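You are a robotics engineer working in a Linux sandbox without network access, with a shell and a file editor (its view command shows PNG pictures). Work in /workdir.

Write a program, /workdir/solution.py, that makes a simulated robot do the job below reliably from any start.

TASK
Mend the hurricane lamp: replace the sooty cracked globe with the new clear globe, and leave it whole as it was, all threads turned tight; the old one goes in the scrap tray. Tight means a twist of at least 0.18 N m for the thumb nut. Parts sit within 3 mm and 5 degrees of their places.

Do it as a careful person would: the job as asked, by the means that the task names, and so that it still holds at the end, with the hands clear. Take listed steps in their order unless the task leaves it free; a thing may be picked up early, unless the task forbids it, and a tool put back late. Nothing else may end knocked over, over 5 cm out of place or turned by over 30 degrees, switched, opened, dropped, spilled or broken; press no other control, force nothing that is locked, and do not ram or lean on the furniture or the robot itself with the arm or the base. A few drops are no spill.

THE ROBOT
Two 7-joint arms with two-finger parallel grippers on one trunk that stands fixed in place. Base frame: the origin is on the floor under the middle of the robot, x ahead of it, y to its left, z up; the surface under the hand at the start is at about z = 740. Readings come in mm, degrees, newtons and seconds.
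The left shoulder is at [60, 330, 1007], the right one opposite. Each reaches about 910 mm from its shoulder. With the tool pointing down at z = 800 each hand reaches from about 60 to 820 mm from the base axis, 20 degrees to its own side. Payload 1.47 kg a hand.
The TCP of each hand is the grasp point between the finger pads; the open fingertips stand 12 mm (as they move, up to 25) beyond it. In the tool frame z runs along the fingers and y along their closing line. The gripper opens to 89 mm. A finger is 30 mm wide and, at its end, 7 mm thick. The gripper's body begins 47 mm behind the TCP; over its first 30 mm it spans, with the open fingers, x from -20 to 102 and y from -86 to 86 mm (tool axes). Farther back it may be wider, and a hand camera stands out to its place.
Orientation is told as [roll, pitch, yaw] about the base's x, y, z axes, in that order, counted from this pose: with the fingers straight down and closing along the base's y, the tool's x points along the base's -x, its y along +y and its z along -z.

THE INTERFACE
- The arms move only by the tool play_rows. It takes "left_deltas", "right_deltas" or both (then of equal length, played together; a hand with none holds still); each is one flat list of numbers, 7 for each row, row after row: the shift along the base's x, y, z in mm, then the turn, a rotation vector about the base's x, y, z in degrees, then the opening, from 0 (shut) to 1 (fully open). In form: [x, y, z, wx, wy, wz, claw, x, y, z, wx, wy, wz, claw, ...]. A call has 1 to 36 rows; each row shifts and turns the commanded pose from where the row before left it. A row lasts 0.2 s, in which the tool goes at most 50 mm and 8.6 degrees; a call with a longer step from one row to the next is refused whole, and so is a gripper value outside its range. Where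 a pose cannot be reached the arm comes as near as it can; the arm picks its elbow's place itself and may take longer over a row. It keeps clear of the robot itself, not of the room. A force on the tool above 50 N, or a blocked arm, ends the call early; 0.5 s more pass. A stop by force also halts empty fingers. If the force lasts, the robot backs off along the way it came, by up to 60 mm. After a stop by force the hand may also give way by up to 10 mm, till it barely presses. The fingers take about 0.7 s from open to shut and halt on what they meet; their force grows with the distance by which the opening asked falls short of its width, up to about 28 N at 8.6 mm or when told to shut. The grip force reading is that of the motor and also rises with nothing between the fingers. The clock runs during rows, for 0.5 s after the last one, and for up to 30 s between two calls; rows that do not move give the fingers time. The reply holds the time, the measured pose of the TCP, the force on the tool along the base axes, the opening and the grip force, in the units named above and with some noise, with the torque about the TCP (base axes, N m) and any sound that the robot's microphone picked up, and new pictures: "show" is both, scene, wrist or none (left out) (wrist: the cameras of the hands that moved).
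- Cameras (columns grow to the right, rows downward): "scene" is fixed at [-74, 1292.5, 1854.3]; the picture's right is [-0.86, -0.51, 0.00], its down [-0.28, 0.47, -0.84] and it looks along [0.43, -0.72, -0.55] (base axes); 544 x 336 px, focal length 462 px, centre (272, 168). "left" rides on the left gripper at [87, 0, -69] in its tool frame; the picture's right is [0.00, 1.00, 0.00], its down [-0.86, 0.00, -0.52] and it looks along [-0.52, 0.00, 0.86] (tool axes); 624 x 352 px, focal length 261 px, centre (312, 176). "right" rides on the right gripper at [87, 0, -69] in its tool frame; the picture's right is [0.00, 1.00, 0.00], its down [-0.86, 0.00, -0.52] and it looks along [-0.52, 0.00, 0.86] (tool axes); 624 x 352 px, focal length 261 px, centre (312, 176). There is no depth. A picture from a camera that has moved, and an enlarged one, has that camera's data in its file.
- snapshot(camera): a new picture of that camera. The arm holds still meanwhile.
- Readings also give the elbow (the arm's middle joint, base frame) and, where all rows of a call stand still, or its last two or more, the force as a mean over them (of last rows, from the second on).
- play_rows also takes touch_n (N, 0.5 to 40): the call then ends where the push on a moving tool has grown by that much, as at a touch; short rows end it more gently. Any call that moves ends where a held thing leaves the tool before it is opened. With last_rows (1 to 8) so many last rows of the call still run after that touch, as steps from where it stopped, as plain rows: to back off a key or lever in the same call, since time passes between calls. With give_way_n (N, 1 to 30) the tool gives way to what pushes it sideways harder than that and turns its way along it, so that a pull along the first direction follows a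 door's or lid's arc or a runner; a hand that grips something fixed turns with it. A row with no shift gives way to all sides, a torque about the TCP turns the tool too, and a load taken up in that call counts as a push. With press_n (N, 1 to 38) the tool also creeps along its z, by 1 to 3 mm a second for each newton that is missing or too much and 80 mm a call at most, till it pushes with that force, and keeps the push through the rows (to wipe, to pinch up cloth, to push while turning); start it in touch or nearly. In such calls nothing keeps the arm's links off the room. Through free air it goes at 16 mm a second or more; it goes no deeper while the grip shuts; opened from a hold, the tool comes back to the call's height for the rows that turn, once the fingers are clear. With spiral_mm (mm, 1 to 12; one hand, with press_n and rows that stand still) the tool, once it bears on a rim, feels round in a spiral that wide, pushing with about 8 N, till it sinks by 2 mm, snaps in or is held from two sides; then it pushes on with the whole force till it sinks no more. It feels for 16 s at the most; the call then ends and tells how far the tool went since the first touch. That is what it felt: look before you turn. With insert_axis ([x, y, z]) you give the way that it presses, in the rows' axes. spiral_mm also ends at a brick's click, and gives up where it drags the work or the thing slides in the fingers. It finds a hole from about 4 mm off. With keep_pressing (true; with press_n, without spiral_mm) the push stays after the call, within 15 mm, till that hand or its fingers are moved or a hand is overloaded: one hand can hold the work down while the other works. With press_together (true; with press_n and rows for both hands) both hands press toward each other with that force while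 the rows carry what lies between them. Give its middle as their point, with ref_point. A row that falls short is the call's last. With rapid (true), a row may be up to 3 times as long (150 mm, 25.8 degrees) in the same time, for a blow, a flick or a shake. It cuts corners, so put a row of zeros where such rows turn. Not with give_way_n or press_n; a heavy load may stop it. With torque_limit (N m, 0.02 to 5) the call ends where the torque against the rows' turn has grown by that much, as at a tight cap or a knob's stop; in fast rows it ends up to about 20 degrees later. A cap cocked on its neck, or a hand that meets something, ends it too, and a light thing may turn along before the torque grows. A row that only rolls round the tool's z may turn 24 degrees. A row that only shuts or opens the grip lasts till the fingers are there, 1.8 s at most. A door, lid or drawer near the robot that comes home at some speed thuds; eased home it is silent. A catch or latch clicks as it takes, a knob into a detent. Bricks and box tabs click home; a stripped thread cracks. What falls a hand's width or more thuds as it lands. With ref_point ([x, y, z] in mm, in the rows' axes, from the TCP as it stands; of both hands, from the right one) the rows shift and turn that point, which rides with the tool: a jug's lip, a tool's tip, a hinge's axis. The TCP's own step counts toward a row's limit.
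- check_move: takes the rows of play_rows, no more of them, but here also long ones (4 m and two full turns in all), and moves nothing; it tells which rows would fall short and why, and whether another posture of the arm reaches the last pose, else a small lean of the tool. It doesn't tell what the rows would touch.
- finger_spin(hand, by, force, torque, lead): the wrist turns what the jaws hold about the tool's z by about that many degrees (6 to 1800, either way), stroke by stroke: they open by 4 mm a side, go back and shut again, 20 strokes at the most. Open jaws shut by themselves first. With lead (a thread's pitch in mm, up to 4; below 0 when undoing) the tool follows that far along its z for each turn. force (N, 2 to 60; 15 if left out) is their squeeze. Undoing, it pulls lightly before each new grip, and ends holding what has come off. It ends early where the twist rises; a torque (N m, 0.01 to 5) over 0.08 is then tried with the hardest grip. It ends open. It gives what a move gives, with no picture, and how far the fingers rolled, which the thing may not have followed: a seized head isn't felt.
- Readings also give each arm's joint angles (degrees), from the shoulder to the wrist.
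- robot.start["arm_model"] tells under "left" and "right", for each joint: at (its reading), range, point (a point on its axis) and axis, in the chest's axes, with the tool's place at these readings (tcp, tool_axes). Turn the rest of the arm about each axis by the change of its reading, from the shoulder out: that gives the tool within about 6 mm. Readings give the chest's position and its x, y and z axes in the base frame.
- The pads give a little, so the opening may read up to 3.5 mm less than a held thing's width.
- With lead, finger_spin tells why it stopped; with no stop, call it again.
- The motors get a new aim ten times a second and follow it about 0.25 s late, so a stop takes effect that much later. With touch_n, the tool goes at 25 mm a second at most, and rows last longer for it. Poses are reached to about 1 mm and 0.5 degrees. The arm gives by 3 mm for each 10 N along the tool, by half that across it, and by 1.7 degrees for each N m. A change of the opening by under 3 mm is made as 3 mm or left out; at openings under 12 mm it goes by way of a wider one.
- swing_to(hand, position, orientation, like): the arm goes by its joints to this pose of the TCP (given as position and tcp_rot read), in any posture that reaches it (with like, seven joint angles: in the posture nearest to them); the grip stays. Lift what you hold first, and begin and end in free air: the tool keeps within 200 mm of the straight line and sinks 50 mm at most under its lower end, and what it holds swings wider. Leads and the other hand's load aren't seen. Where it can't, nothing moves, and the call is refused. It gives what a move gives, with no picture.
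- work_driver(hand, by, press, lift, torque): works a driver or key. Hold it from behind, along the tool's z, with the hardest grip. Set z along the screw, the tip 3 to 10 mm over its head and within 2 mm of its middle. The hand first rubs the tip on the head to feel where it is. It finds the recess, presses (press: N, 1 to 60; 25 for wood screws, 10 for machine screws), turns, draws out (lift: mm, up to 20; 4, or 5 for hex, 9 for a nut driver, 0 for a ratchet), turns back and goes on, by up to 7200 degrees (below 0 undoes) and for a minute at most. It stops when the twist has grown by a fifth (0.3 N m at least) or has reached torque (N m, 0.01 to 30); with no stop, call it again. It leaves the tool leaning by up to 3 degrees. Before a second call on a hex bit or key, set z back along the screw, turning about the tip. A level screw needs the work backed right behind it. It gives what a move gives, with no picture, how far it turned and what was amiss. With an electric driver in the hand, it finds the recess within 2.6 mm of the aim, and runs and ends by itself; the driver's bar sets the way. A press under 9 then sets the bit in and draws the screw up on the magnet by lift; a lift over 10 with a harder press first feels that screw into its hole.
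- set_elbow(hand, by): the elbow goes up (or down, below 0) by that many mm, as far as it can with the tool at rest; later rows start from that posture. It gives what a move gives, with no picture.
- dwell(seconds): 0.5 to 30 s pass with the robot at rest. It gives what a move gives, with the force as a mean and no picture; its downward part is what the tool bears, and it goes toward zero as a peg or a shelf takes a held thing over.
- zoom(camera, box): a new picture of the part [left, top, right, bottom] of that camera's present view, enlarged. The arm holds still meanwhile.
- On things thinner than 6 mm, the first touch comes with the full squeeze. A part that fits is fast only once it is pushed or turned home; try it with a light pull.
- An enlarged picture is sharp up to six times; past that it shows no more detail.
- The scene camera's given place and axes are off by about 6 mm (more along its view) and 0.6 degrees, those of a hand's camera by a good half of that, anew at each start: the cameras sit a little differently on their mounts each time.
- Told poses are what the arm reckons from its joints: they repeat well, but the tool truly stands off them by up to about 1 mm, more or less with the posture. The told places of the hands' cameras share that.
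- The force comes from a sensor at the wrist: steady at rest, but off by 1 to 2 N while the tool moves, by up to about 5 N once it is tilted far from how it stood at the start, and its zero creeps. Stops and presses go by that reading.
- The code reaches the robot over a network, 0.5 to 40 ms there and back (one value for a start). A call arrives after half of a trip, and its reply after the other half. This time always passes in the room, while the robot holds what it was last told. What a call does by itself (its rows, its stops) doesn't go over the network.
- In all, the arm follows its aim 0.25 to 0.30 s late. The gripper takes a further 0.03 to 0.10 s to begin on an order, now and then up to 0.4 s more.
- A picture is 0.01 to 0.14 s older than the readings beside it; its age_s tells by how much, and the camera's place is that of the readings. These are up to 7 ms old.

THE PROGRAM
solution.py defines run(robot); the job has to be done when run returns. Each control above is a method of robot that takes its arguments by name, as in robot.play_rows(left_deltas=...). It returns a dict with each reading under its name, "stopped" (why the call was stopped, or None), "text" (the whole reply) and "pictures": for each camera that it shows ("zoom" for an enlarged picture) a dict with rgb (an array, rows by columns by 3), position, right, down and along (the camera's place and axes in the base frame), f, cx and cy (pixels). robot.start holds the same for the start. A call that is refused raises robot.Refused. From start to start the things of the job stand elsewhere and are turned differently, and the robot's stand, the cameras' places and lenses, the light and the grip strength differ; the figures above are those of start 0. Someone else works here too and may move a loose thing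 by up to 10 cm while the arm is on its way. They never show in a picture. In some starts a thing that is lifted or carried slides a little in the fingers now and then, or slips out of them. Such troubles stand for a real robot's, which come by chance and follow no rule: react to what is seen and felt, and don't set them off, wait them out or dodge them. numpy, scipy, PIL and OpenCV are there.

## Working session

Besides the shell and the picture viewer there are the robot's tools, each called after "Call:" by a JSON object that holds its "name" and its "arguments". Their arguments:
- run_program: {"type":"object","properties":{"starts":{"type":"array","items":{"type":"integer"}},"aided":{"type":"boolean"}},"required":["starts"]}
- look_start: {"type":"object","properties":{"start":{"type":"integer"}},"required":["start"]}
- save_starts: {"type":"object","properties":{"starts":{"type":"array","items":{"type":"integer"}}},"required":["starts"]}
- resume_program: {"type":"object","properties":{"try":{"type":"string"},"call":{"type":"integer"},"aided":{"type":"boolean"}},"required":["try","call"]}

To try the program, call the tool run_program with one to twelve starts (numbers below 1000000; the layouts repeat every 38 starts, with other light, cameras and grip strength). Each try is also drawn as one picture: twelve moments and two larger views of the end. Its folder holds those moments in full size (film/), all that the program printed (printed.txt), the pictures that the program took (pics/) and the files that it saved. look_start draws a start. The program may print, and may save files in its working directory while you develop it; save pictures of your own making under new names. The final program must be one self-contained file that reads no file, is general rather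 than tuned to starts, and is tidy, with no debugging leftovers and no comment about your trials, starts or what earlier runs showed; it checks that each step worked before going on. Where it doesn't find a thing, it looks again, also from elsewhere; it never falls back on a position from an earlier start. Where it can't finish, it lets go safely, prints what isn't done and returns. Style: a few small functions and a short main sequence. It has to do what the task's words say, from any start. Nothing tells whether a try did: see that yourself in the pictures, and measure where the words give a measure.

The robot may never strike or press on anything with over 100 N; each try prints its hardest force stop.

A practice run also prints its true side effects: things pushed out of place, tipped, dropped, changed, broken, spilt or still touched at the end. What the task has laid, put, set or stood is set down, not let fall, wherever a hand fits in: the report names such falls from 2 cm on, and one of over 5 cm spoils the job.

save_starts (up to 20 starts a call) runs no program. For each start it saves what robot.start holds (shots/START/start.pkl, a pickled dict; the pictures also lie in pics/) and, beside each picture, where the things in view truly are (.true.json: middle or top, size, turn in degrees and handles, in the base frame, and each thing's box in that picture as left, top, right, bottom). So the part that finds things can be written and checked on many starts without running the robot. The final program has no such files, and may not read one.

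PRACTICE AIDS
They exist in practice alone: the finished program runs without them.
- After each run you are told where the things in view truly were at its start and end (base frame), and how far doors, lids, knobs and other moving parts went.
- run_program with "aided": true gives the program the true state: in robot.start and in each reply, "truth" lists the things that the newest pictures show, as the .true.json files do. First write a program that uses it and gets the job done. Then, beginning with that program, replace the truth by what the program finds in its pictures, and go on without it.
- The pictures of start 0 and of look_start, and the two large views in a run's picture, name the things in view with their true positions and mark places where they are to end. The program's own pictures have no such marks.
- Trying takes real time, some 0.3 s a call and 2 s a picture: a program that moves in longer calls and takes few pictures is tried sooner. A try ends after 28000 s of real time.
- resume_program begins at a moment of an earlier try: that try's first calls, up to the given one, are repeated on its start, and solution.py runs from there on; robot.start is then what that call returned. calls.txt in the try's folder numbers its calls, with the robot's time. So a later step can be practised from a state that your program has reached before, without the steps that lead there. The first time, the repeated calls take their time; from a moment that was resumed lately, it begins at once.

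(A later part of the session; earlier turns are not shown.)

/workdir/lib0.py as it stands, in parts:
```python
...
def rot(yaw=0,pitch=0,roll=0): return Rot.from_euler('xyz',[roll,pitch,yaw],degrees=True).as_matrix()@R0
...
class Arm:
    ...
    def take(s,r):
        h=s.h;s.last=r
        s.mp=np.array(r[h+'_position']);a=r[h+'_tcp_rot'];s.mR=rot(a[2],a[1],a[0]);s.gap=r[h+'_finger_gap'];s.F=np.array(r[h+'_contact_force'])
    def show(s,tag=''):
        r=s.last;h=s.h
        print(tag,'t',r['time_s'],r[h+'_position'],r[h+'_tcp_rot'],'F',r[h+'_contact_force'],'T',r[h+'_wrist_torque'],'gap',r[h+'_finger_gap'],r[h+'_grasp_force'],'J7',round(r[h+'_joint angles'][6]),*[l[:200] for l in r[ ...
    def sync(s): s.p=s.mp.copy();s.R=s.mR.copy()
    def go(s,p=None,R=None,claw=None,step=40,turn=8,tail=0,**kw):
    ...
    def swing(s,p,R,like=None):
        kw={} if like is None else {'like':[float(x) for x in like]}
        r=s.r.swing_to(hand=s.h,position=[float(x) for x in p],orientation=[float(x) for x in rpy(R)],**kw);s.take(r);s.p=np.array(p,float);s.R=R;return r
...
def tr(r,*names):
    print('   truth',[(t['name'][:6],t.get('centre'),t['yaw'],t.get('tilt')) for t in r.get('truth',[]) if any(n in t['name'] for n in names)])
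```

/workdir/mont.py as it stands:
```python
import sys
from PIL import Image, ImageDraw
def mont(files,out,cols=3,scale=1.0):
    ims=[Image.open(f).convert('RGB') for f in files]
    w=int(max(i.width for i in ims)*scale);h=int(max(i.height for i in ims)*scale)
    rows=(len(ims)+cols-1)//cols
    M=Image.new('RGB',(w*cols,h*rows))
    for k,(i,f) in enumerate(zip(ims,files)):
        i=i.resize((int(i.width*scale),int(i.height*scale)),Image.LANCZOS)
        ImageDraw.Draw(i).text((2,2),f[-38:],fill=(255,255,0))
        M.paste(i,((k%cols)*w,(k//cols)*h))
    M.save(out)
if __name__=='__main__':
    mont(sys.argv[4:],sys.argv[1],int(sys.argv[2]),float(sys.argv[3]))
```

Call:
{"name": "resume_program", "arguments": {"try": "runs/005_start1", "call": 24, "aided": true}}

```text
start 1: the program ran to its end; ended at 128 s after 59 calls; force stops 0; side effects: hurr nut0 is still touched; picture: runs/007_start1/film.png
truly, at the start (base frame, mm): lamp tank middle [596.0, 248.0, 831.0], turned -40.0 degrees; clear globe middle [415.0, 76.0, 795.0], turned 170.0 degrees; lamp crown middle [596.0, 248.0, 934.0], turned -40.0 degrees; thumb nut middle [544.0, 292.0, 918.0], turned -40.0 degrees; thumb nut middle [647.0, 204.0, 918.0], turned -40.0 degrees; sooty cracked globe middle [596.0, 248.0, 851.0], turned -40.0 degrees; scrap tray top [684.0, -8.0, 744.0], turned 163.0 degrees
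truly, at the end (base frame, mm): lamp tank middle [597.0, 249.0, 831.0], turned -39.0 degrees; clear globe middle [415.0, 76.0, 795.0], turned 170.0 degrees; lamp crown middle [597.0, 249.0, 934.0], turned -39.0 degrees; thumb nut middle [544.0, 292.0, 946.0], turned 38.0 degrees; thumb nut middle [650.0, 206.0, 918.0], turned -39.0 degrees; sooty cracked globe middle [597.0, 249.0, 851.0], turned -38.0 degrees; scrap tray top [684.0, -8.0, 744.0], turned 163.0 degrees; perch ring middle [615.0, 520.0, 746.0], turned -90.0 degrees; hanging eye middle [770.0, 490.0, 764.0], turned -90.0 degrees; scrap tray middle [684.0, -8.0, 752.0], turned 163.0 degrees; ant moat middle [780.0, 580.0, 752.0], turned -90.0 degrees
, 291.6, 942.3] [0.1, 0.3, -30.2] F [-1.5, 1.0, -1.5] T [0.16, 0.06, 0.02] gap 25.7 27.6 J7 154
11.324224472045898
grip t 82.5 [544.0, 291.2, 941.6] [-0.1, 0.1, 9.9] F [-0.3, -0.4, 0.0] T [0.02, 0.0, 0.0] gap 25.1 27.6 J7 -165
turned t 87.1 [544.2, 291.3, 943.2] [-0.1, 0.2, -30.2] F [0.2, 0.0, -2.1] T [0.04, 0.02, 0.02] gap 25.1 29.0 J7 154
   truth [('lamp t', [597.0, 249.0, 832.0], -39.0, 0), ('thumb ', [545.0, 291.0, 923.0], 156.0, 0), ('thumb ', [651.0, 206.0, 918.0], -39.0, 0)]
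pull t 88.3 [544.3, 291.3, 943.3] [-0.1, 0.2, -30.3] F [-0.4, 0.0, -1.9] T [0.03, 0.05, 0.0] gap 25.1 28.1 J7 154
9.82954454421997
grip t 96.3 [543.9, 291.7, 943.5] [-0.1, -0.1, 9.6] F [0.0, 0.7, 0.3] T [0.05, 0.02, -0.01] gap 24.8 27.7 J7 -165
turned t 100.0 [543.8, 291.6, 944.6] [-0.1, 0.0, -30.3] F [0.2, -0.2, 0.1] T [0.03, 0.01, 0.03] gap 24.8 28.4 J7 154
   truth [('lamp t', [597.0, 249.0, 831.0], -39.0, 0), ('thumb ', [544.0, 292.0, 923.0], 117.0, 0), ('thumb ', [650.0, 206.0, 918.0], -39.0, 0)]
pull t 101.2 [543.8, 291.6, 944.6] [-0.1, 0.0, -30.4] F [0.6, -0.3, -2.4] T [0.02, 0.0, 0.03] gap 24.8 27.9 J7 154
9.021921396255493
grip t 108.5 [543.6, 291.8, 944.8] [0.0, 0.1, 9.6] F [0.0, 0.0, 0.2] T [0.03, 0.0, -0.02] gap 24.5 28.2 J7 -165
turned t 112.2 [543.8, 291.7, 945.5] [0.1, 0.0, -30.0] F [-0.1, -0.4, -0.2] T [0.03, 0.02, 0.01] gap 23.9 28.1 J7 154
   truth [('lamp t', [597.0, 249.0, 831.0], -39.0, 0), ('thumb ', [544.0, 292.0, 924.0], 81.0, 0), ('thumb ', [650.0, 206.0, 918.0], -39.0, 0)]
pull t 113.4 [543.7, 291.7, 945.5] [0.1, 0.0, -30.1] F [0.5, -0.5, -2.5] T [0.04, 0.0, 0.01] gap 23.9 28.6 J7 154
9.764874696731567
grip t 120.6 [543.3, 291.9, 946.5] [-0.1, 0.0, 9.8] F [-0.1, -0.2, 0.4] T [0.03, 0.01, 0.0] gap 23.6 28.0 J7 -165
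turned t 124.4 [543.6, 292.0, 947.0] [-0.1, 0.0, -30.0] F [-0.1, -0.3, 0.0] T [0.01, 0.0, 0.01] gap 23.6 27.5 J7 154
   truth [('lamp t', [597.0, 249.0, 831.0], -39.0, 0), ('thumb ', [544.0, 292.0, 924.0], 38.0, 0), ('thumb ', [650.0, 206.0, 918.0], -39.0, 0)]
pull t 125.6 [543.6, 292.1, 948.0] [-0.1, 0.0, -30.1] F [0.0, -0.3, -0.3] T [0.02, 0.01, 0.01] gap 23.6 27.8 J7 154
pull2 t 126.8 [543.8, 292.2, 948.8] [-0.1, 0.0, -30.1] F [-0.1, -0.3, -0.2] T [0.02, 0.01, 0.01] gap 23.6 27.6 J7 154
up t 127.9 [543.4, 292.0, 968.6] [-0.1, 0.0, -30.1] F [0.2, 0.0, -0.4] T [0.01, 0.04, 0.01] gap 23.6 28.1 J7 154
   truth [('lamp t', [597.0, 249.0, 831.0], -39.0, 0), ('thumb ', [544.0, 292.0, 946.0], 38.0, 0), ('thumb ', [650.0, 206.0, 918.0], -39.0, 0)]
```

```bash
cd /workdir; head -24 runs/007_start1/printed.txt | cut -c1-170; python3 mont.py v/a.png 2 1 $(ls runs/007_start1/pics/*.png | tail -n 2)
```

```text
 t 38.3 [544.1, 292.1, 937.7] [-0.2, -0.2, 140.1] F [-0.3, 0.0, 0.3] T [0.02, 0.02, 0.0] gap 25.7 27.3 J7 -35
 t 39.7 [544.1, 292.1, 937.7] [-0.2, -0.2, 140.1] F [0.0, -0.2, 0.1] T [0.04, -0.01, 0.0] gap 37.2 0.0 J7 -35
 t 41.4 [543.7, 291.6, 937.7] [0.0, 0.0, 9.7] F [0.0, -0.2, -0.1] T [0.03, 0.01, 0.0] gap 37.2 0.0 J7 -165
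grip t 43.6 [543.3, 291.9, 937.7] [0.1, 0.0, 9.7] F [-1.0, 1.1, 0.1] T [0.02, 0.03, -0.02] gap 25.1 27.8 J7 -165
turned t 47.3 [543.8, 292.2, 938.6] [0.0, -0.1, -30.0] F [0.3, -0.2, -2.6] T [0.01, -0.02, 0.03] gap 25.1 27.9 J7 154
   truth [('lamp t', [596.0, 248.0, 831.0], -41.0, 0), ('thumb ', [544.0, 292.0, 919.0], -80.0, 0), ('thumb ', [647.0, 204.0, 918.0], -41.0, 0)]
pull t 48.5 [543.8, 292.2, 938.6] [0.0, -0.1, -30.1] F [0.2, -0.2, -2.8] T [0.02, 0.0, 0.03] gap 25.1 27.9 J7 154
11.429292917251587
grip t 55.9 [543.6, 292.0, 939.0] [-0.1, 0.0, 10.0] F [-0.6, 0.7, 0.0] T [0.04, 0.04, 0.01] gap 25.7 27.2 J7 -165
turned t 59.6 [543.8, 292.0, 940.1] [-0.1, 0.0, -30.3] F [0.4, -0.4, -2.7] T [0.02, -0.02, 0.03] gap 25.7 28.2 J7 154
   truth [('lamp t', [596.0, 248.0, 831.0], -40.0, 0), ('thumb ', [544.0, 292.0, 920.0], -120.0, 0), ('thumb ', [647.0, 204.0, 918.0], -40.0, 0)]
pull t 60.8 [543.8, 292.0, 940.1] [-0.1, 0.0, -30.3] F [0.1, -0.4, -2.8] T [0.04, 0.0, 0.01] gap 25.7 28.1 J7 154
13.729856491088867
grip t 68.2 [543.3, 293.2, 940.9] [0.1, 0.0, 9.8] F [-1.4, 2.2, 0.7] T [0.04, 0.02, 0.03] gap 25.7 28.1 J7 -165
turned t 72.0 [543.3, 291.8, 941.9] [0.0, 0.2, -30.0] F [-2.4, 0.7, 1.0] T [0.08, 0.02, -0.02] gap 25.7 27.4 J7 154
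   truth [('lamp t', [597.0, 248.0, 831.0], -39.0, 0), ('thumb ', [545.0, 291.0, 921.0], -163.0, 0), ('thumb ', [650.0, 205.0, 918.0], -39.0, 0)]
pull t 73.2 [543.3, 291.8, 941.9] [0.1, 0.3, -30.1] F [-2.3, 0.7, 1.0] T [0.12, 0.02, -0.02] gap 25.7 27.9 J7 154
pull2 t 74.3 [543.8, 291.6, 942.3] [0.1, 0.3, -30.2] F [-1.5, 1.0, -1.5] T [0.16, 0.06, 0.02] gap 25.7 27.6 J7 154
11.324224472045898
grip t 82.5 [544.0, 291.2, 941.6] [-0.1, 0.1, 9.9] F [-0.3, -0.4, 0.0] T [0.02, 0.0, 0.0] gap 25.1 27.6 J7 -165
turned t 87.1 [544.2, 291.3, 943.2] [-0.1, 0.2, -30.2] F [0.2, 0.0, -2.1] T [0.04, 0.02, 0.02] gap 25.1 29.0 J7 154
   truth [('lamp t', [597.0, 249.0, 832.0], -39.0, 0), ('thumb ', [545.0, 291.0, 923.0], 156.0, 0), ('thumb ', [651.0, 206.0, 918.0], -39.0, 0)]
pull t 88.3 [544.3, 291.3, 943.3] [-0.1, 0.2, -30.3] F [-0.4, 0.0, -1.9] T [0.03, 0.05, 0.0] gap 25.1 28.1 J7 154
9.82954454421997
```

View /workdir/v/a.png

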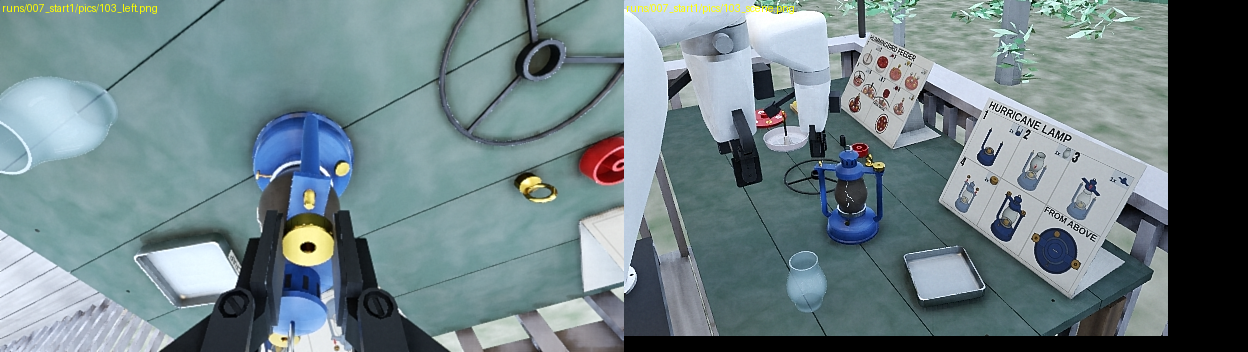

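```bash
cd /workdir; tail -1 runs/007_start1/calls.txt; python3 - <<'E'
s=open('lib0.py').read()
s+='''
def roll(A,deg,dz=0,claw=None,tail=0,per=24,**kw):
    if claw is not None:A.claw=claw
    n=int(np.ceil(abs(deg)/per))
    rows=[0,0,dz/n,0,0,deg/n,A.claw]*n+[0,0,0,0,0,0,A.claw]*tail
    r=A.r.play_rows(**{A.h+'_deltas':rows},**kw);A.take(r)
    if r['stopped']:A.sync()
    else:
        A.p=A.p+[0,0,dz];A.R=Rot.from_euler('z',deg,degrees=True).as_matrix()@A.R
    return r
'''
open('lib0.py','w').write(s)
E
cat > t.py <<'E'
def run(robot):
    L=Arm(robot,'left');L.claw=0.0
    def P(tag): print(tag,(L.mp-p0).round(1),(L.p-p0).round(1),end=' | ')
    p0=L.mp.copy()
    for k in range(5): L.go();P('zero')
    print()
    for k in range(8): L.go(L.p+[0,0,0.3]);P('z')
    print()
    for k in range(8): L.go(L.p+[0,0,-0.3]);P('z')
    print()
    for k in range(6): L.go(L.p+[0.3,0,0]);P('x')
    print()
    for k in range(6): L.go(L.p+[-0.3,0,0]);P('x')
    print()
    for k in range(8): L.go(L.p+[0,0,10*(-1)**k]);P('zz')
    print()
    for k in range(8): L.go(L.p+[0,0,10*(-1)**k],tail=3);P('zz')
    print()
E
cat lib0.py t.py > solution.py
```

```text
83 127.9 s play_rows
```

Call:
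{"name": "resume_program", "arguments": {"try": "runs/007_start1", "call": 83}}

```text
start 1: the program ran to its end; ended at 170 s after 49 calls; force stops 0; side effects: hurr nut0 is still touched; picture: runs/008_start1/film.png
truly, at the start (base frame, mm): lamp tank middle [596.0, 248.0, 831.0], turned -40.0 degrees; clear globe middle [415.0, 76.0, 795.0], turned 170.0 degrees; lamp crown middle [596.0, 248.0, 934.0], turned -40.0 degrees; thumb nut middle [544.0, 292.0, 918.0], turned -40.0 degrees; thumb nut middle [647.0, 204.0, 918.0], turned -40.0 degrees; sooty cracked globe middle [596.0, 248.0, 851.0], turned -40.0 degrees; scrap tray top [684.0, -8.0, 744.0], turned 163.0 degrees
truly, at the end (base frame, mm): lamp tank middle [597.0, 249.0, 831.0], turned -39.0 degrees; clear globe middle [415.0, 76.0, 795.0], turned 170.0 degrees; lamp crown middle [597.0, 249.0, 934.0], turned -39.0 degrees; thumb nut middle [544.0, 292.0, 946.0], turned 38.0 degrees; thumb nut middle [650.0, 206.0, 918.0], turned -39.0 degrees; sooty cracked globe middle [597.0, 249.0, 851.0], turned -38.0 degrees; scrap tray top [684.0, -8.0, 744.0], turned 163.0 degrees; perch ring middle [615.0, 520.0, 746.0], turned -90.0 degrees; hanging eye middle [770.0, 490.0, 764.0], turned -90.0 degrees; scrap tray middle [684.0, -8.0, 752.0], turned 163.0 degrees; ant moat middle [780.0, 580.0, 752.0], turned -90.0 degrees
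zero [ 0.1  0.  -0.1] [0. 0. 0.] | zero [ 0.1  0.  -0.1] [0. 0. 0.] | zero [ 0.1  0.  -0.1] [0. 0. 0.] | zero [ 0.1  0.  -0.1] [0. 0. 0.] | zero [ 0.1  0.  -0.1] [0. 0. 0.] | 
z [ 0.1  0.  -0.1] [0.  0.  0.3] | z [-0.2  0.2  0.8] [0.  0.  0.6] | z [-0.2  0.2  0.7] [0.  0.  0.9] | z [-0.2  0.2  0.7] [0.  0.  1.2] | z [-0.2  0.2  1.7] [0.  0.  1.5] | z [-0.2  0.1  1.6] [0.  0.  1.8] | z [-0.2  0.2  1.6] [0.  0.  2.1] | z [-0.1  0.4  2.4] [0.  0.  2.4] | 
z [-0.1  0.4  2.3] [0.  0.  2.1] | z [-0.1  0.4  2.3] [0.  0.  1.8] | z [-0.2  0.2  1.2] [0.  0.  1.5] | z [-0.1  0.2  1.4] [0.  0.  1.2] | z [-0.1  0.2  1.3] [0.  0.  0.9] | z [-0.1  0.2  1.4] [0.  0.  0.6] | z [ 0.   0.2 -0.1] [0.  0.  0.3] | z [0.1 0.2 0. ] [0. 0. 0.] | 
x [ 1.  -0.3 -0.1] [0.3 0.  0. ] | x [ 1.  -0.3  0. ] [0.6 0.  0. ] | x [ 1.  -0.3  0. ] [0.9 0.  0. ] | x [ 1.6  0.7 -0.2] [1.2 0.  0. ] | x [ 2.1 -0.1 -0.2] [1.5 0.  0. ] | x [ 2.1 -0.1 -0.1] [1.8 0.  0. ] | 
x [ 2.1  0.  -0.1] [1.5 0.  0. ] | x [ 2.1  0.  -0.1] [1.2 0.  0. ] | x [ 0.6 -0.1 -0.5] [0.9 0.  0. ] | x [ 0.7  0.  -0.6] [0.6 0.  0. ] | x [ 0.7  0.  -0.6] [0.3 0.  0. ] | x [ 0.7  0.  -0.5] [0. 0. 0.] | 
zz [ 0.2  0.  10.3] [ 0.  0. 10.] | zz [0.3 0.5 0. ] [0. 0. 0.] | zz [ 0.4  0.5 10.4] [ 0.  0. 10.] | zz [ 0.1 -0.4  0.3] [0. 0. 0.] | zz [ 0.4  0.3 10. ] [ 0.  0. 10.] | zz [0.1 0.6 0.3] [0. 0. 0.] | zz [ 0.4 -0.3 10.2] [ 0.  0. 10.] | zz [ 0.1  0.3 -0.5] [0. 0. 0.] | 
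zz [ 0.4  0.2 10.2] [ 0.  0. 10.] | zz [0.2 0.3 0.2] [0. 0. 0.] | zz [ 0.3  0.4 10.2] [ 0.  0. 10.] | zz [0.4 0.4 0. ] [0. 0. 0.] | zz [0.  0.5 9.9] [ 0.  0. 10.] | zz [0.3 0.6 0.3] [0. 0. 0.] | zz [0.1 0.5 9.8] [ 0.  0. 10.] | zz [-0.1 -0.1  0.1] [0. 0. 0.] |
```

```bash
cd /workdir; cat > t.py <<'E'
def run(robot):
    L=Arm(robot,'left');L.claw=0.0
    c=np.array([543.8,292.1,0])
    L.go(c+[0,0,954]);L.show()
    L.go(c+[0,0,942],step=1,touch_n=2);L.show('touch')
    L.go(tail=2,press_n=4);L.show('press');L.sync()
    tr(robot.snapshot(camera='scene'),'nut','tank')
    for k in range(10):
        r=roll(L,-320,dz=-0.89,torque_limit=0.1,tail=2);L.show('turned')
        tr(robot.snapshot(camera='scene'),'nut','tank')
        if r['stopped']: break
        L.go(claw=0.42)
        roll(L,320,dz=-0.4 if k<3 else 0);L.show('back')
        L.go(claw=0)
    for k in range(8):
        roll(L,-3,tail=2);L.show('tight')
    tr(robot.snapshot(camera='scene'),'nut','tank')
    L.go(claw=0.42);L.go(L.p+[0,0,60])
E
cat lib0.py t.py > solution.py
```

```text
(no output)
```

Call:
{"name": "resume_program", "arguments": {"try": "runs/007_start1", "call": 83, "aided": true}}

```text
start 1: the program ran to its end; ended at 205 s after 47 calls; force stops 0; side effects: none; picture: runs/009_start1/film.png
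truly, at the start (base frame, mm): lamp tank middle [596.0, 248.0, 831.0], turned -40.0 degrees; clear globe middle [415.0, 76.0, 795.0], turned 170.0 degrees; lamp crown middle [596.0, 248.0, 934.0], turned -40.0 degrees; thumb nut middle [544.0, 292.0, 918.0], turned -40.0 degrees; thumb nut middle [647.0, 204.0, 918.0], turned -40.0 degrees; sooty cracked globe middle [596.0, 248.0, 851.0], turned -40.0 degrees; scrap tray top [684.0, -8.0, 744.0], turned 163.0 degrees
truly, at the end (base frame, mm): lamp tank middle [589.0, 241.0, 831.0], turned -49.0 degrees; clear globe middle [415.0, 76.0, 795.0], turned 170.0 degrees; lamp crown middle [589.0, 241.0, 934.0], turned -49.0 degrees; thumb nut middle [544.0, 292.0, 918.0], turned 12.0 degrees; thumb nut middle [634.0, 190.0, 918.0], turned -49.0 degrees; sooty cracked globe middle [589.0, 240.0, 851.0], turned -48.0 degrees; scrap tray top [684.0, -8.0, 744.0], turned 163.0 degrees; perch ring middle [615.0, 520.0, 746.0], turned -90.0 degrees; hanging eye middle [770.0, 490.0, 764.0], turned -90.0 degrees; scrap tray middle [684.0, -8.0, 752.0], turned 163.0 degrees; ant moat middle [780.0, 580.0, 752.0], turned -90.0 degrees
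0.05, -0.02, -0.01] gap 23.9 27.6 J7 -165
   truth [('lamp t', [597.0, 249.0, 831.0], -39.0, 0), ('thumb ', [544.0, 292.0, 921.0], -149.0, 0), ('thumb ', [650.0, 207.0, 918.0], -39.0, 0)]
back t 169.1 [544.1, 292.1, 940.5] [0.2, -0.2, -30.1] F [0.1, 0.0, 0.1] T [0.01, 0.02, 0.01] gap 36.9 0.1 J7 154
turned t 174.4 [544.1, 292.3, 939.1] [0.0, 0.1, 10.0] F [-0.4, 0.1, 0.2] T [0.02, -0.02, -0.01] gap 23.9 28.0 J7 -165
   truth [('lamp t', [597.0, 249.0, 831.0], -39.0, 0), ('thumb ', [544.0, 292.0, 920.0], -104.0, 0), ('thumb ', [649.0, 206.0, 918.0], -39.0, 0)]
back t 178.8 [544.2, 292.0, 939.2] [0.1, -0.1, -30.0] F [0.1, -0.1, 0.1] T [0.01, 0.02, 0.0] gap 36.9 0.0 J7 154
turned t 184.1 [543.9, 291.8, 938.0] [0.0, 0.0, 9.9] F [0.1, 0.1, 0.1] T [-0.02, -0.01, 0.0] gap 23.9 27.8 J7 -165
   truth [('lamp t', [597.0, 249.0, 831.0], -39.0, 0), ('thumb ', [544.0, 292.0, 919.0], -59.0, 0), ('thumb ', [650.0, 206.0, 918.0], -39.0, 0)]
back t 188.5 [544.5, 292.2, 937.3] [0.0, -0.2, -30.0] F [0.0, 0.1, 0.0] T [-0.01, -0.01, 0.01] gap 37.5 0.0 J7 154
turned t 193.9 [544.5, 292.2, 936.8] [0.0, 0.0, 57.9] F [0.3, 0.3, 0.0] T [0.0, -0.01, -0.03] gap 23.6 28.2 J7 -117 stopped in row 13 (left hand): the torque grew by the amount asked; the commanded pose is now the measured one
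   truth [('lamp t', [597.0, 248.0, 831.0], -39.0, 0), ('thumb ', [544.0, 291.0, 918.0], 34.0, 0), ('thumb ', [650.0, 205.0, 918.0], -39.0, 0)]
tight t 195.1 [544.5, 292.2, 936.8] [0.0, 0.0, 54.9] F [0.3, 0.1, 0.0] T [-0.01, -0.01, 0.06] gap 23.6 27.5 J7 -120
tight t 196.2 [544.6, 292.2, 936.8] [-0.1, 0.0, 52.1] F [-0.1, 0.1, 0.2] T [-0.03, -0.03, 0.06] gap 23.6 28.3 J7 -123
tight t 197.4 [544.6, 292.1, 936.8] [-0.1, 0.0, 49.0] F [-0.1, 0.1, 0.3] T [-0.06, -0.02, 0.07] gap 23.6 27.7 J7 -126
tight t 198.6 [544.6, 292.2, 936.8] [-0.1, 0.0, 46.0] F [0.8, -0.1, 0.0] T [-0.03, -0.1, 0.08] gap 23.6 27.2 J7 -129
tight t 199.7 [544.9, 292.6, 936.8] [-0.1, 0.0, 43.3] F [2.0, 1.8, 0.1] T [0.02, 0.05, 0.18] gap 23.6 28.0 J7 -132
tight t 200.9 [544.7, 291.9, 936.8] [-0.2, -0.1, 40.1] F [2.8, 0.0, 0.1] T [0.02, -0.03, 0.13] gap 23.6 28.7 J7 -135
tight t 202.1 [544.5, 291.8, 936.8] [-0.1, 0.0, 36.8] F [0.5, -0.6, 0.4] T [-0.01, 0.09, 0.06] gap 23.6 27.7 J7 -138
tight t 203.2 [544.8, 292.4, 936.8] [-0.1, 0.0, 34.2] F [0.6, 1.6, 0.3] T [0.08, 0.03, 0.2] gap 23.6 27.9 J7 -141
   truth [('lamp t', [589.0, 241.0, 831.0], -49.0, 0), ('thumb ', [544.0, 292.0, 918.0], 12.0, 0), ('thumb ', [634.0, 190.0, 918.0], -49.0, 0)]
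```

```bash
cd /workdir; cut -c1-230 $(ls -d runs/* | tail -1)/printed.txt | head -24
```

```text
 t 128.7 [544.2, 291.9, 954.5] [-0.1, 0.0, -30.1] F [0.1, -0.1, -0.1] T [0.01, 0.02, 0.01] gap 23.6 27.1 J7 154
touch t 130.2 [544.2, 291.9, 950.8] [-0.1, 0.0, -30.1] F [0.1, -0.2, -0.1] T [0.03, 0.02, 0.01] gap 23.6 27.5 J7 154 stopped in row 5 (left hand): the force on the tool changed by as much as was asked; the commanded pose now lies 
press t 131.4 [543.6, 292.3, 946.9] [-0.1, 0.1, -30.0] F [-2.1, 0.9, 1.7] T [0.05, 0.05, 0.01] gap 23.6 27.8 J7 154
   truth [('lamp t', [597.0, 249.0, 831.0], -39.0, 0), ('thumb ', [544.0, 292.0, 924.0], 38.0, 0), ('thumb ', [650.0, 207.0, 918.0], -39.0, 0)]
turned t 135.2 [543.9, 292.4, 945.9] [0.0, 0.0, 9.7] F [-0.5, 0.5, 2.9] T [0.04, 0.0, 0.02] gap 23.6 27.6 J7 -165
   truth [('lamp t', [597.0, 249.0, 831.0], -39.0, 0), ('thumb ', [544.0, 292.0, 924.0], 78.0, 0), ('thumb ', [650.0, 207.0, 918.0], -39.0, 0)]
back t 139.6 [543.9, 292.7, 944.4] [0.1, -0.2, -30.1] F [0.0, -0.1, 0.2] T [0.02, 0.01, 0.0] gap 36.9 0.0 J7 154
turned t 144.9 [544.0, 292.4, 943.7] [0.1, -0.1, 9.9] F [0.0, -0.2, 0.0] T [0.05, 0.0, -0.02] gap 23.6 27.5 J7 -165
   truth [('lamp t', [597.0, 250.0, 831.0], -39.0, 0), ('thumb ', [544.0, 293.0, 923.0], 122.0, 0), ('thumb ', [649.0, 207.0, 918.0], -39.0, 0)]
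back t 149.3 [544.0, 291.9, 943.3] [0.2, -0.1, -29.7] F [-0.1, -0.2, 0.2] T [0.03, -0.01, 0.01] gap 36.9 0.1 J7 155
turned t 155.0 [543.8, 292.7, 942.3] [0.1, 0.0, 9.9] F [-0.3, 0.0, 2.6] T [0.02, 0.03, -0.02] gap 23.6 28.2 J7 -165
   truth [('lamp t', [597.0, 250.0, 831.0], -39.0, 0), ('thumb ', [544.0, 293.0, 922.0], 166.0, 0), ('thumb ', [649.0, 207.0, 918.0], -39.0, 0)]
back t 159.4 [543.7, 292.1, 941.8] [0.2, -0.2, -29.7] F [-0.2, 0.1, 0.1] T [-0.01, -0.02, 0.01] gap 36.9 0.1 J7 155
turned t 164.7 [544.0, 292.2, 941.0] [0.1, 0.0, 9.9] F [-0.2, 0.0, 0.1] T [0.05, -0.02, -0.01] gap 23.9 27.6 J7 -165
   truth [('lamp t', [597.0, 249.0, 831.0], -39.0, 0), ('thumb ', [544.0, 292.0, 921.0], -149.0, 0), ('thumb ', [650.0, 207.0, 918.0], -39.0, 0)]
back t 169.1 [544.1, 292.1, 940.5] [0.2, -0.2, -30.1] F [0.1, 0.0, 0.1] T [0.01, 0.02, 0.01] gap 36.9 0.1 J7 154
turned t 174.4 [544.1, 292.3, 939.1] [0.0, 0.1, 10.0] F [-0.4, 0.1, 0.2] T [0.02, -0.02, -0.01] gap 23.9 28.0 J7 -165
   truth [('lamp t', [597.0, 249.0, 831.0], -39.0, 0), ('thumb ', [544.0, 292.0, 920.0], -104.0, 0), ('thumb ', [649.0, 206.0, 918.0], -39.0, 0)]
back t 178.8 [544.2, 292.0, 939.2] [0.1, -0.1, -30.0] F [0.1, -0.1, 0.1] T [0.01, 0.02, 0.0] gap 36.9 0.0 J7 154
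turned t 184.1 [543.9, 291.8, 938.0] [0.0, 0.0, 9.9] F [0.1, 0.1, 0.1] T [-0.02, -0.01, 0.0] gap 23.9 27.8 J7 -165
   truth [('lamp t', [597.0, 249.0, 831.0], -39.0, 0), ('thumb ', [544.0, 292.0, 919.0], -59.0, 0), ('thumb ', [650.0, 206.0, 918.0], -39.0, 0)]
back t 188.5 [544.5, 292.2, 937.3] [0.0, -0.2, -30.0] F [0.0, 0.1, 0.0] T [-0.01, -0.01, 0.01] gap 37.5 0.0 J7 154
turned t 193.9 [544.5, 292.2, 936.8] [0.0, 0.0, 57.9] F [0.3, 0.3, 0.0] T [0.0, -0.01, -0.03] gap 23.6 28.2 J7 -117 stopped in row 13 (left hand): the torque grew by the amount asked; the commanded pose is now the measured one
   truth [('lamp t', [597.0, 248.0, 831.0], -39.0, 0), ('thumb ', [544.0, 291.0, 918.0], 34.0, 0), ('thumb ', [650.0, 205.0, 918.0], -39.0, 0)]
```

```bash
cd /workdir; cat > t.py <<'E'
def run(robot):
    L=Arm(robot,'left');Rr=Arm(robot,'right')
    # side views with the left camera
    c=np.array([596,248,0.]);a=np.radians(-40+90)
    u=np.array([np.cos(a),np.sin(a),0])
    R=rot(180+50,-59+0)
    R=Rot.from_euler('z',50,degrees=True).as_matrix()@Rot.from_euler('y',-90,degrees=True).as_matrix()@rot(180)
    R=Rot.from_euler('z',50,degrees=True).as_matrix()@Rot.from_euler('y',-110,degrees=True).as_matrix()@rot(180)
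    cam=c-u*330+[0,0,900]
    p=cam-R@np.array([87,0,-69.])
    print(p)
    try:
        Rr.swing(p+[0,0,100],R);Rr.show();Rr.go(p,show='wrist');Rr.show()
    except Exception as e: print(e)
    def zoom(X,half):
        pic=robot.snapshot(camera='right')['pictures']['right']
        d=np.array(X)-pic['position'];z=d@pic['along'];uu=pic['cx']+pic['f']*(d@pic['right'])/z;vv=pic['cy']+pic['f']*(d@pic['down'])/z
        h=half*pic['f']/z
        robot.zoom(camera='right',box=[uu-h*1.77,vv-h,uu+h*1.77,vv+h])
    zoom([596,248,930],50);zoom([596,248,850],65);zoom([596,248,780],50)
E
cat lib0.py t.py > solution.py; python3 -c "
import numpy as np
a=np.radians(50);print(np.array([596,248])-330*np.array([np.cos(a),np.sin(a)]))"
```

```text
[383.8800888   -4.79466623]
```

```bash
cd /workdir; cat > ov.py <<'E'
import numpy as np, json, cv2
from PIL import Image
def load(f):
    p={k:(np.array(v) if isinstance(v,list) else v) for k,v in json.load(open(f.replace('.png','.json'))).items()}
    p['rgb']=np.array(Image.open(f).convert('RGB'));return p
def proj(p,X):
    d=np.asarray(X,float)-p['position'];z=d@p['along']
    return np.stack([p['cx']+p['f']*(d@p['right'])/z,p['cy']+p['f']*(d@p['down'])/z],-1)
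def circ(c,r,z,n=72):
    a=np.linspace(0,2*np.pi,n);return np.c_[c[0]+r*np.cos(a),c[1]+r*np.sin(a),np.full(n,z)]
def overlay(p,curves,sc=3,off=(0,0)):
    im=cv2.resize(p['rgb'],None,fx=sc,fy=sc,interpolation=cv2.INTER_CUBIC)
    for X in curves:
        u=(proj(p,X)+off)*sc
        cv2.polylines(im,[(u*16).astype(np.int32)],False,(255,0,0),1,cv2.LINE_AA,4)
    return im
E
python3 - <<'E'
from ov import *
p=load('runs/004_start1/pics/002_zoom.png');c=[596,248]
print(p['f'],proj(p,[[544,292,925],[647,204,925]]))
off=np.array([152.5,62.5])-proj(p,[544,292,925])
a=overlay(p,[circ([544,292],13,925),circ([647,204],13,925),circ(c,64,741),circ(c,60,764),circ(c,35,803),circ(c,38.5,845),circ(c,33.5,898),circ(c,33.5,912),circ(c,24,943),circ(c,20,923)],off=off)[:,300:1150]
p=load('runs/004_start1/pics/003_zoom.png');c=[415,76]
off=np.array([249.5,88])-proj(p,[415,76,850])
b=overlay(p,[circ(c,27,850),circ(c,38.5,785),circ(c,30,740)],off=off)[:,400:1150]
Image.fromarray(np.hstack([a,b])).save('v/a.png')
E
```

```text
1409.9 [[149.64911643  62.41595801]
 [325.63076541  78.10194464]]
```

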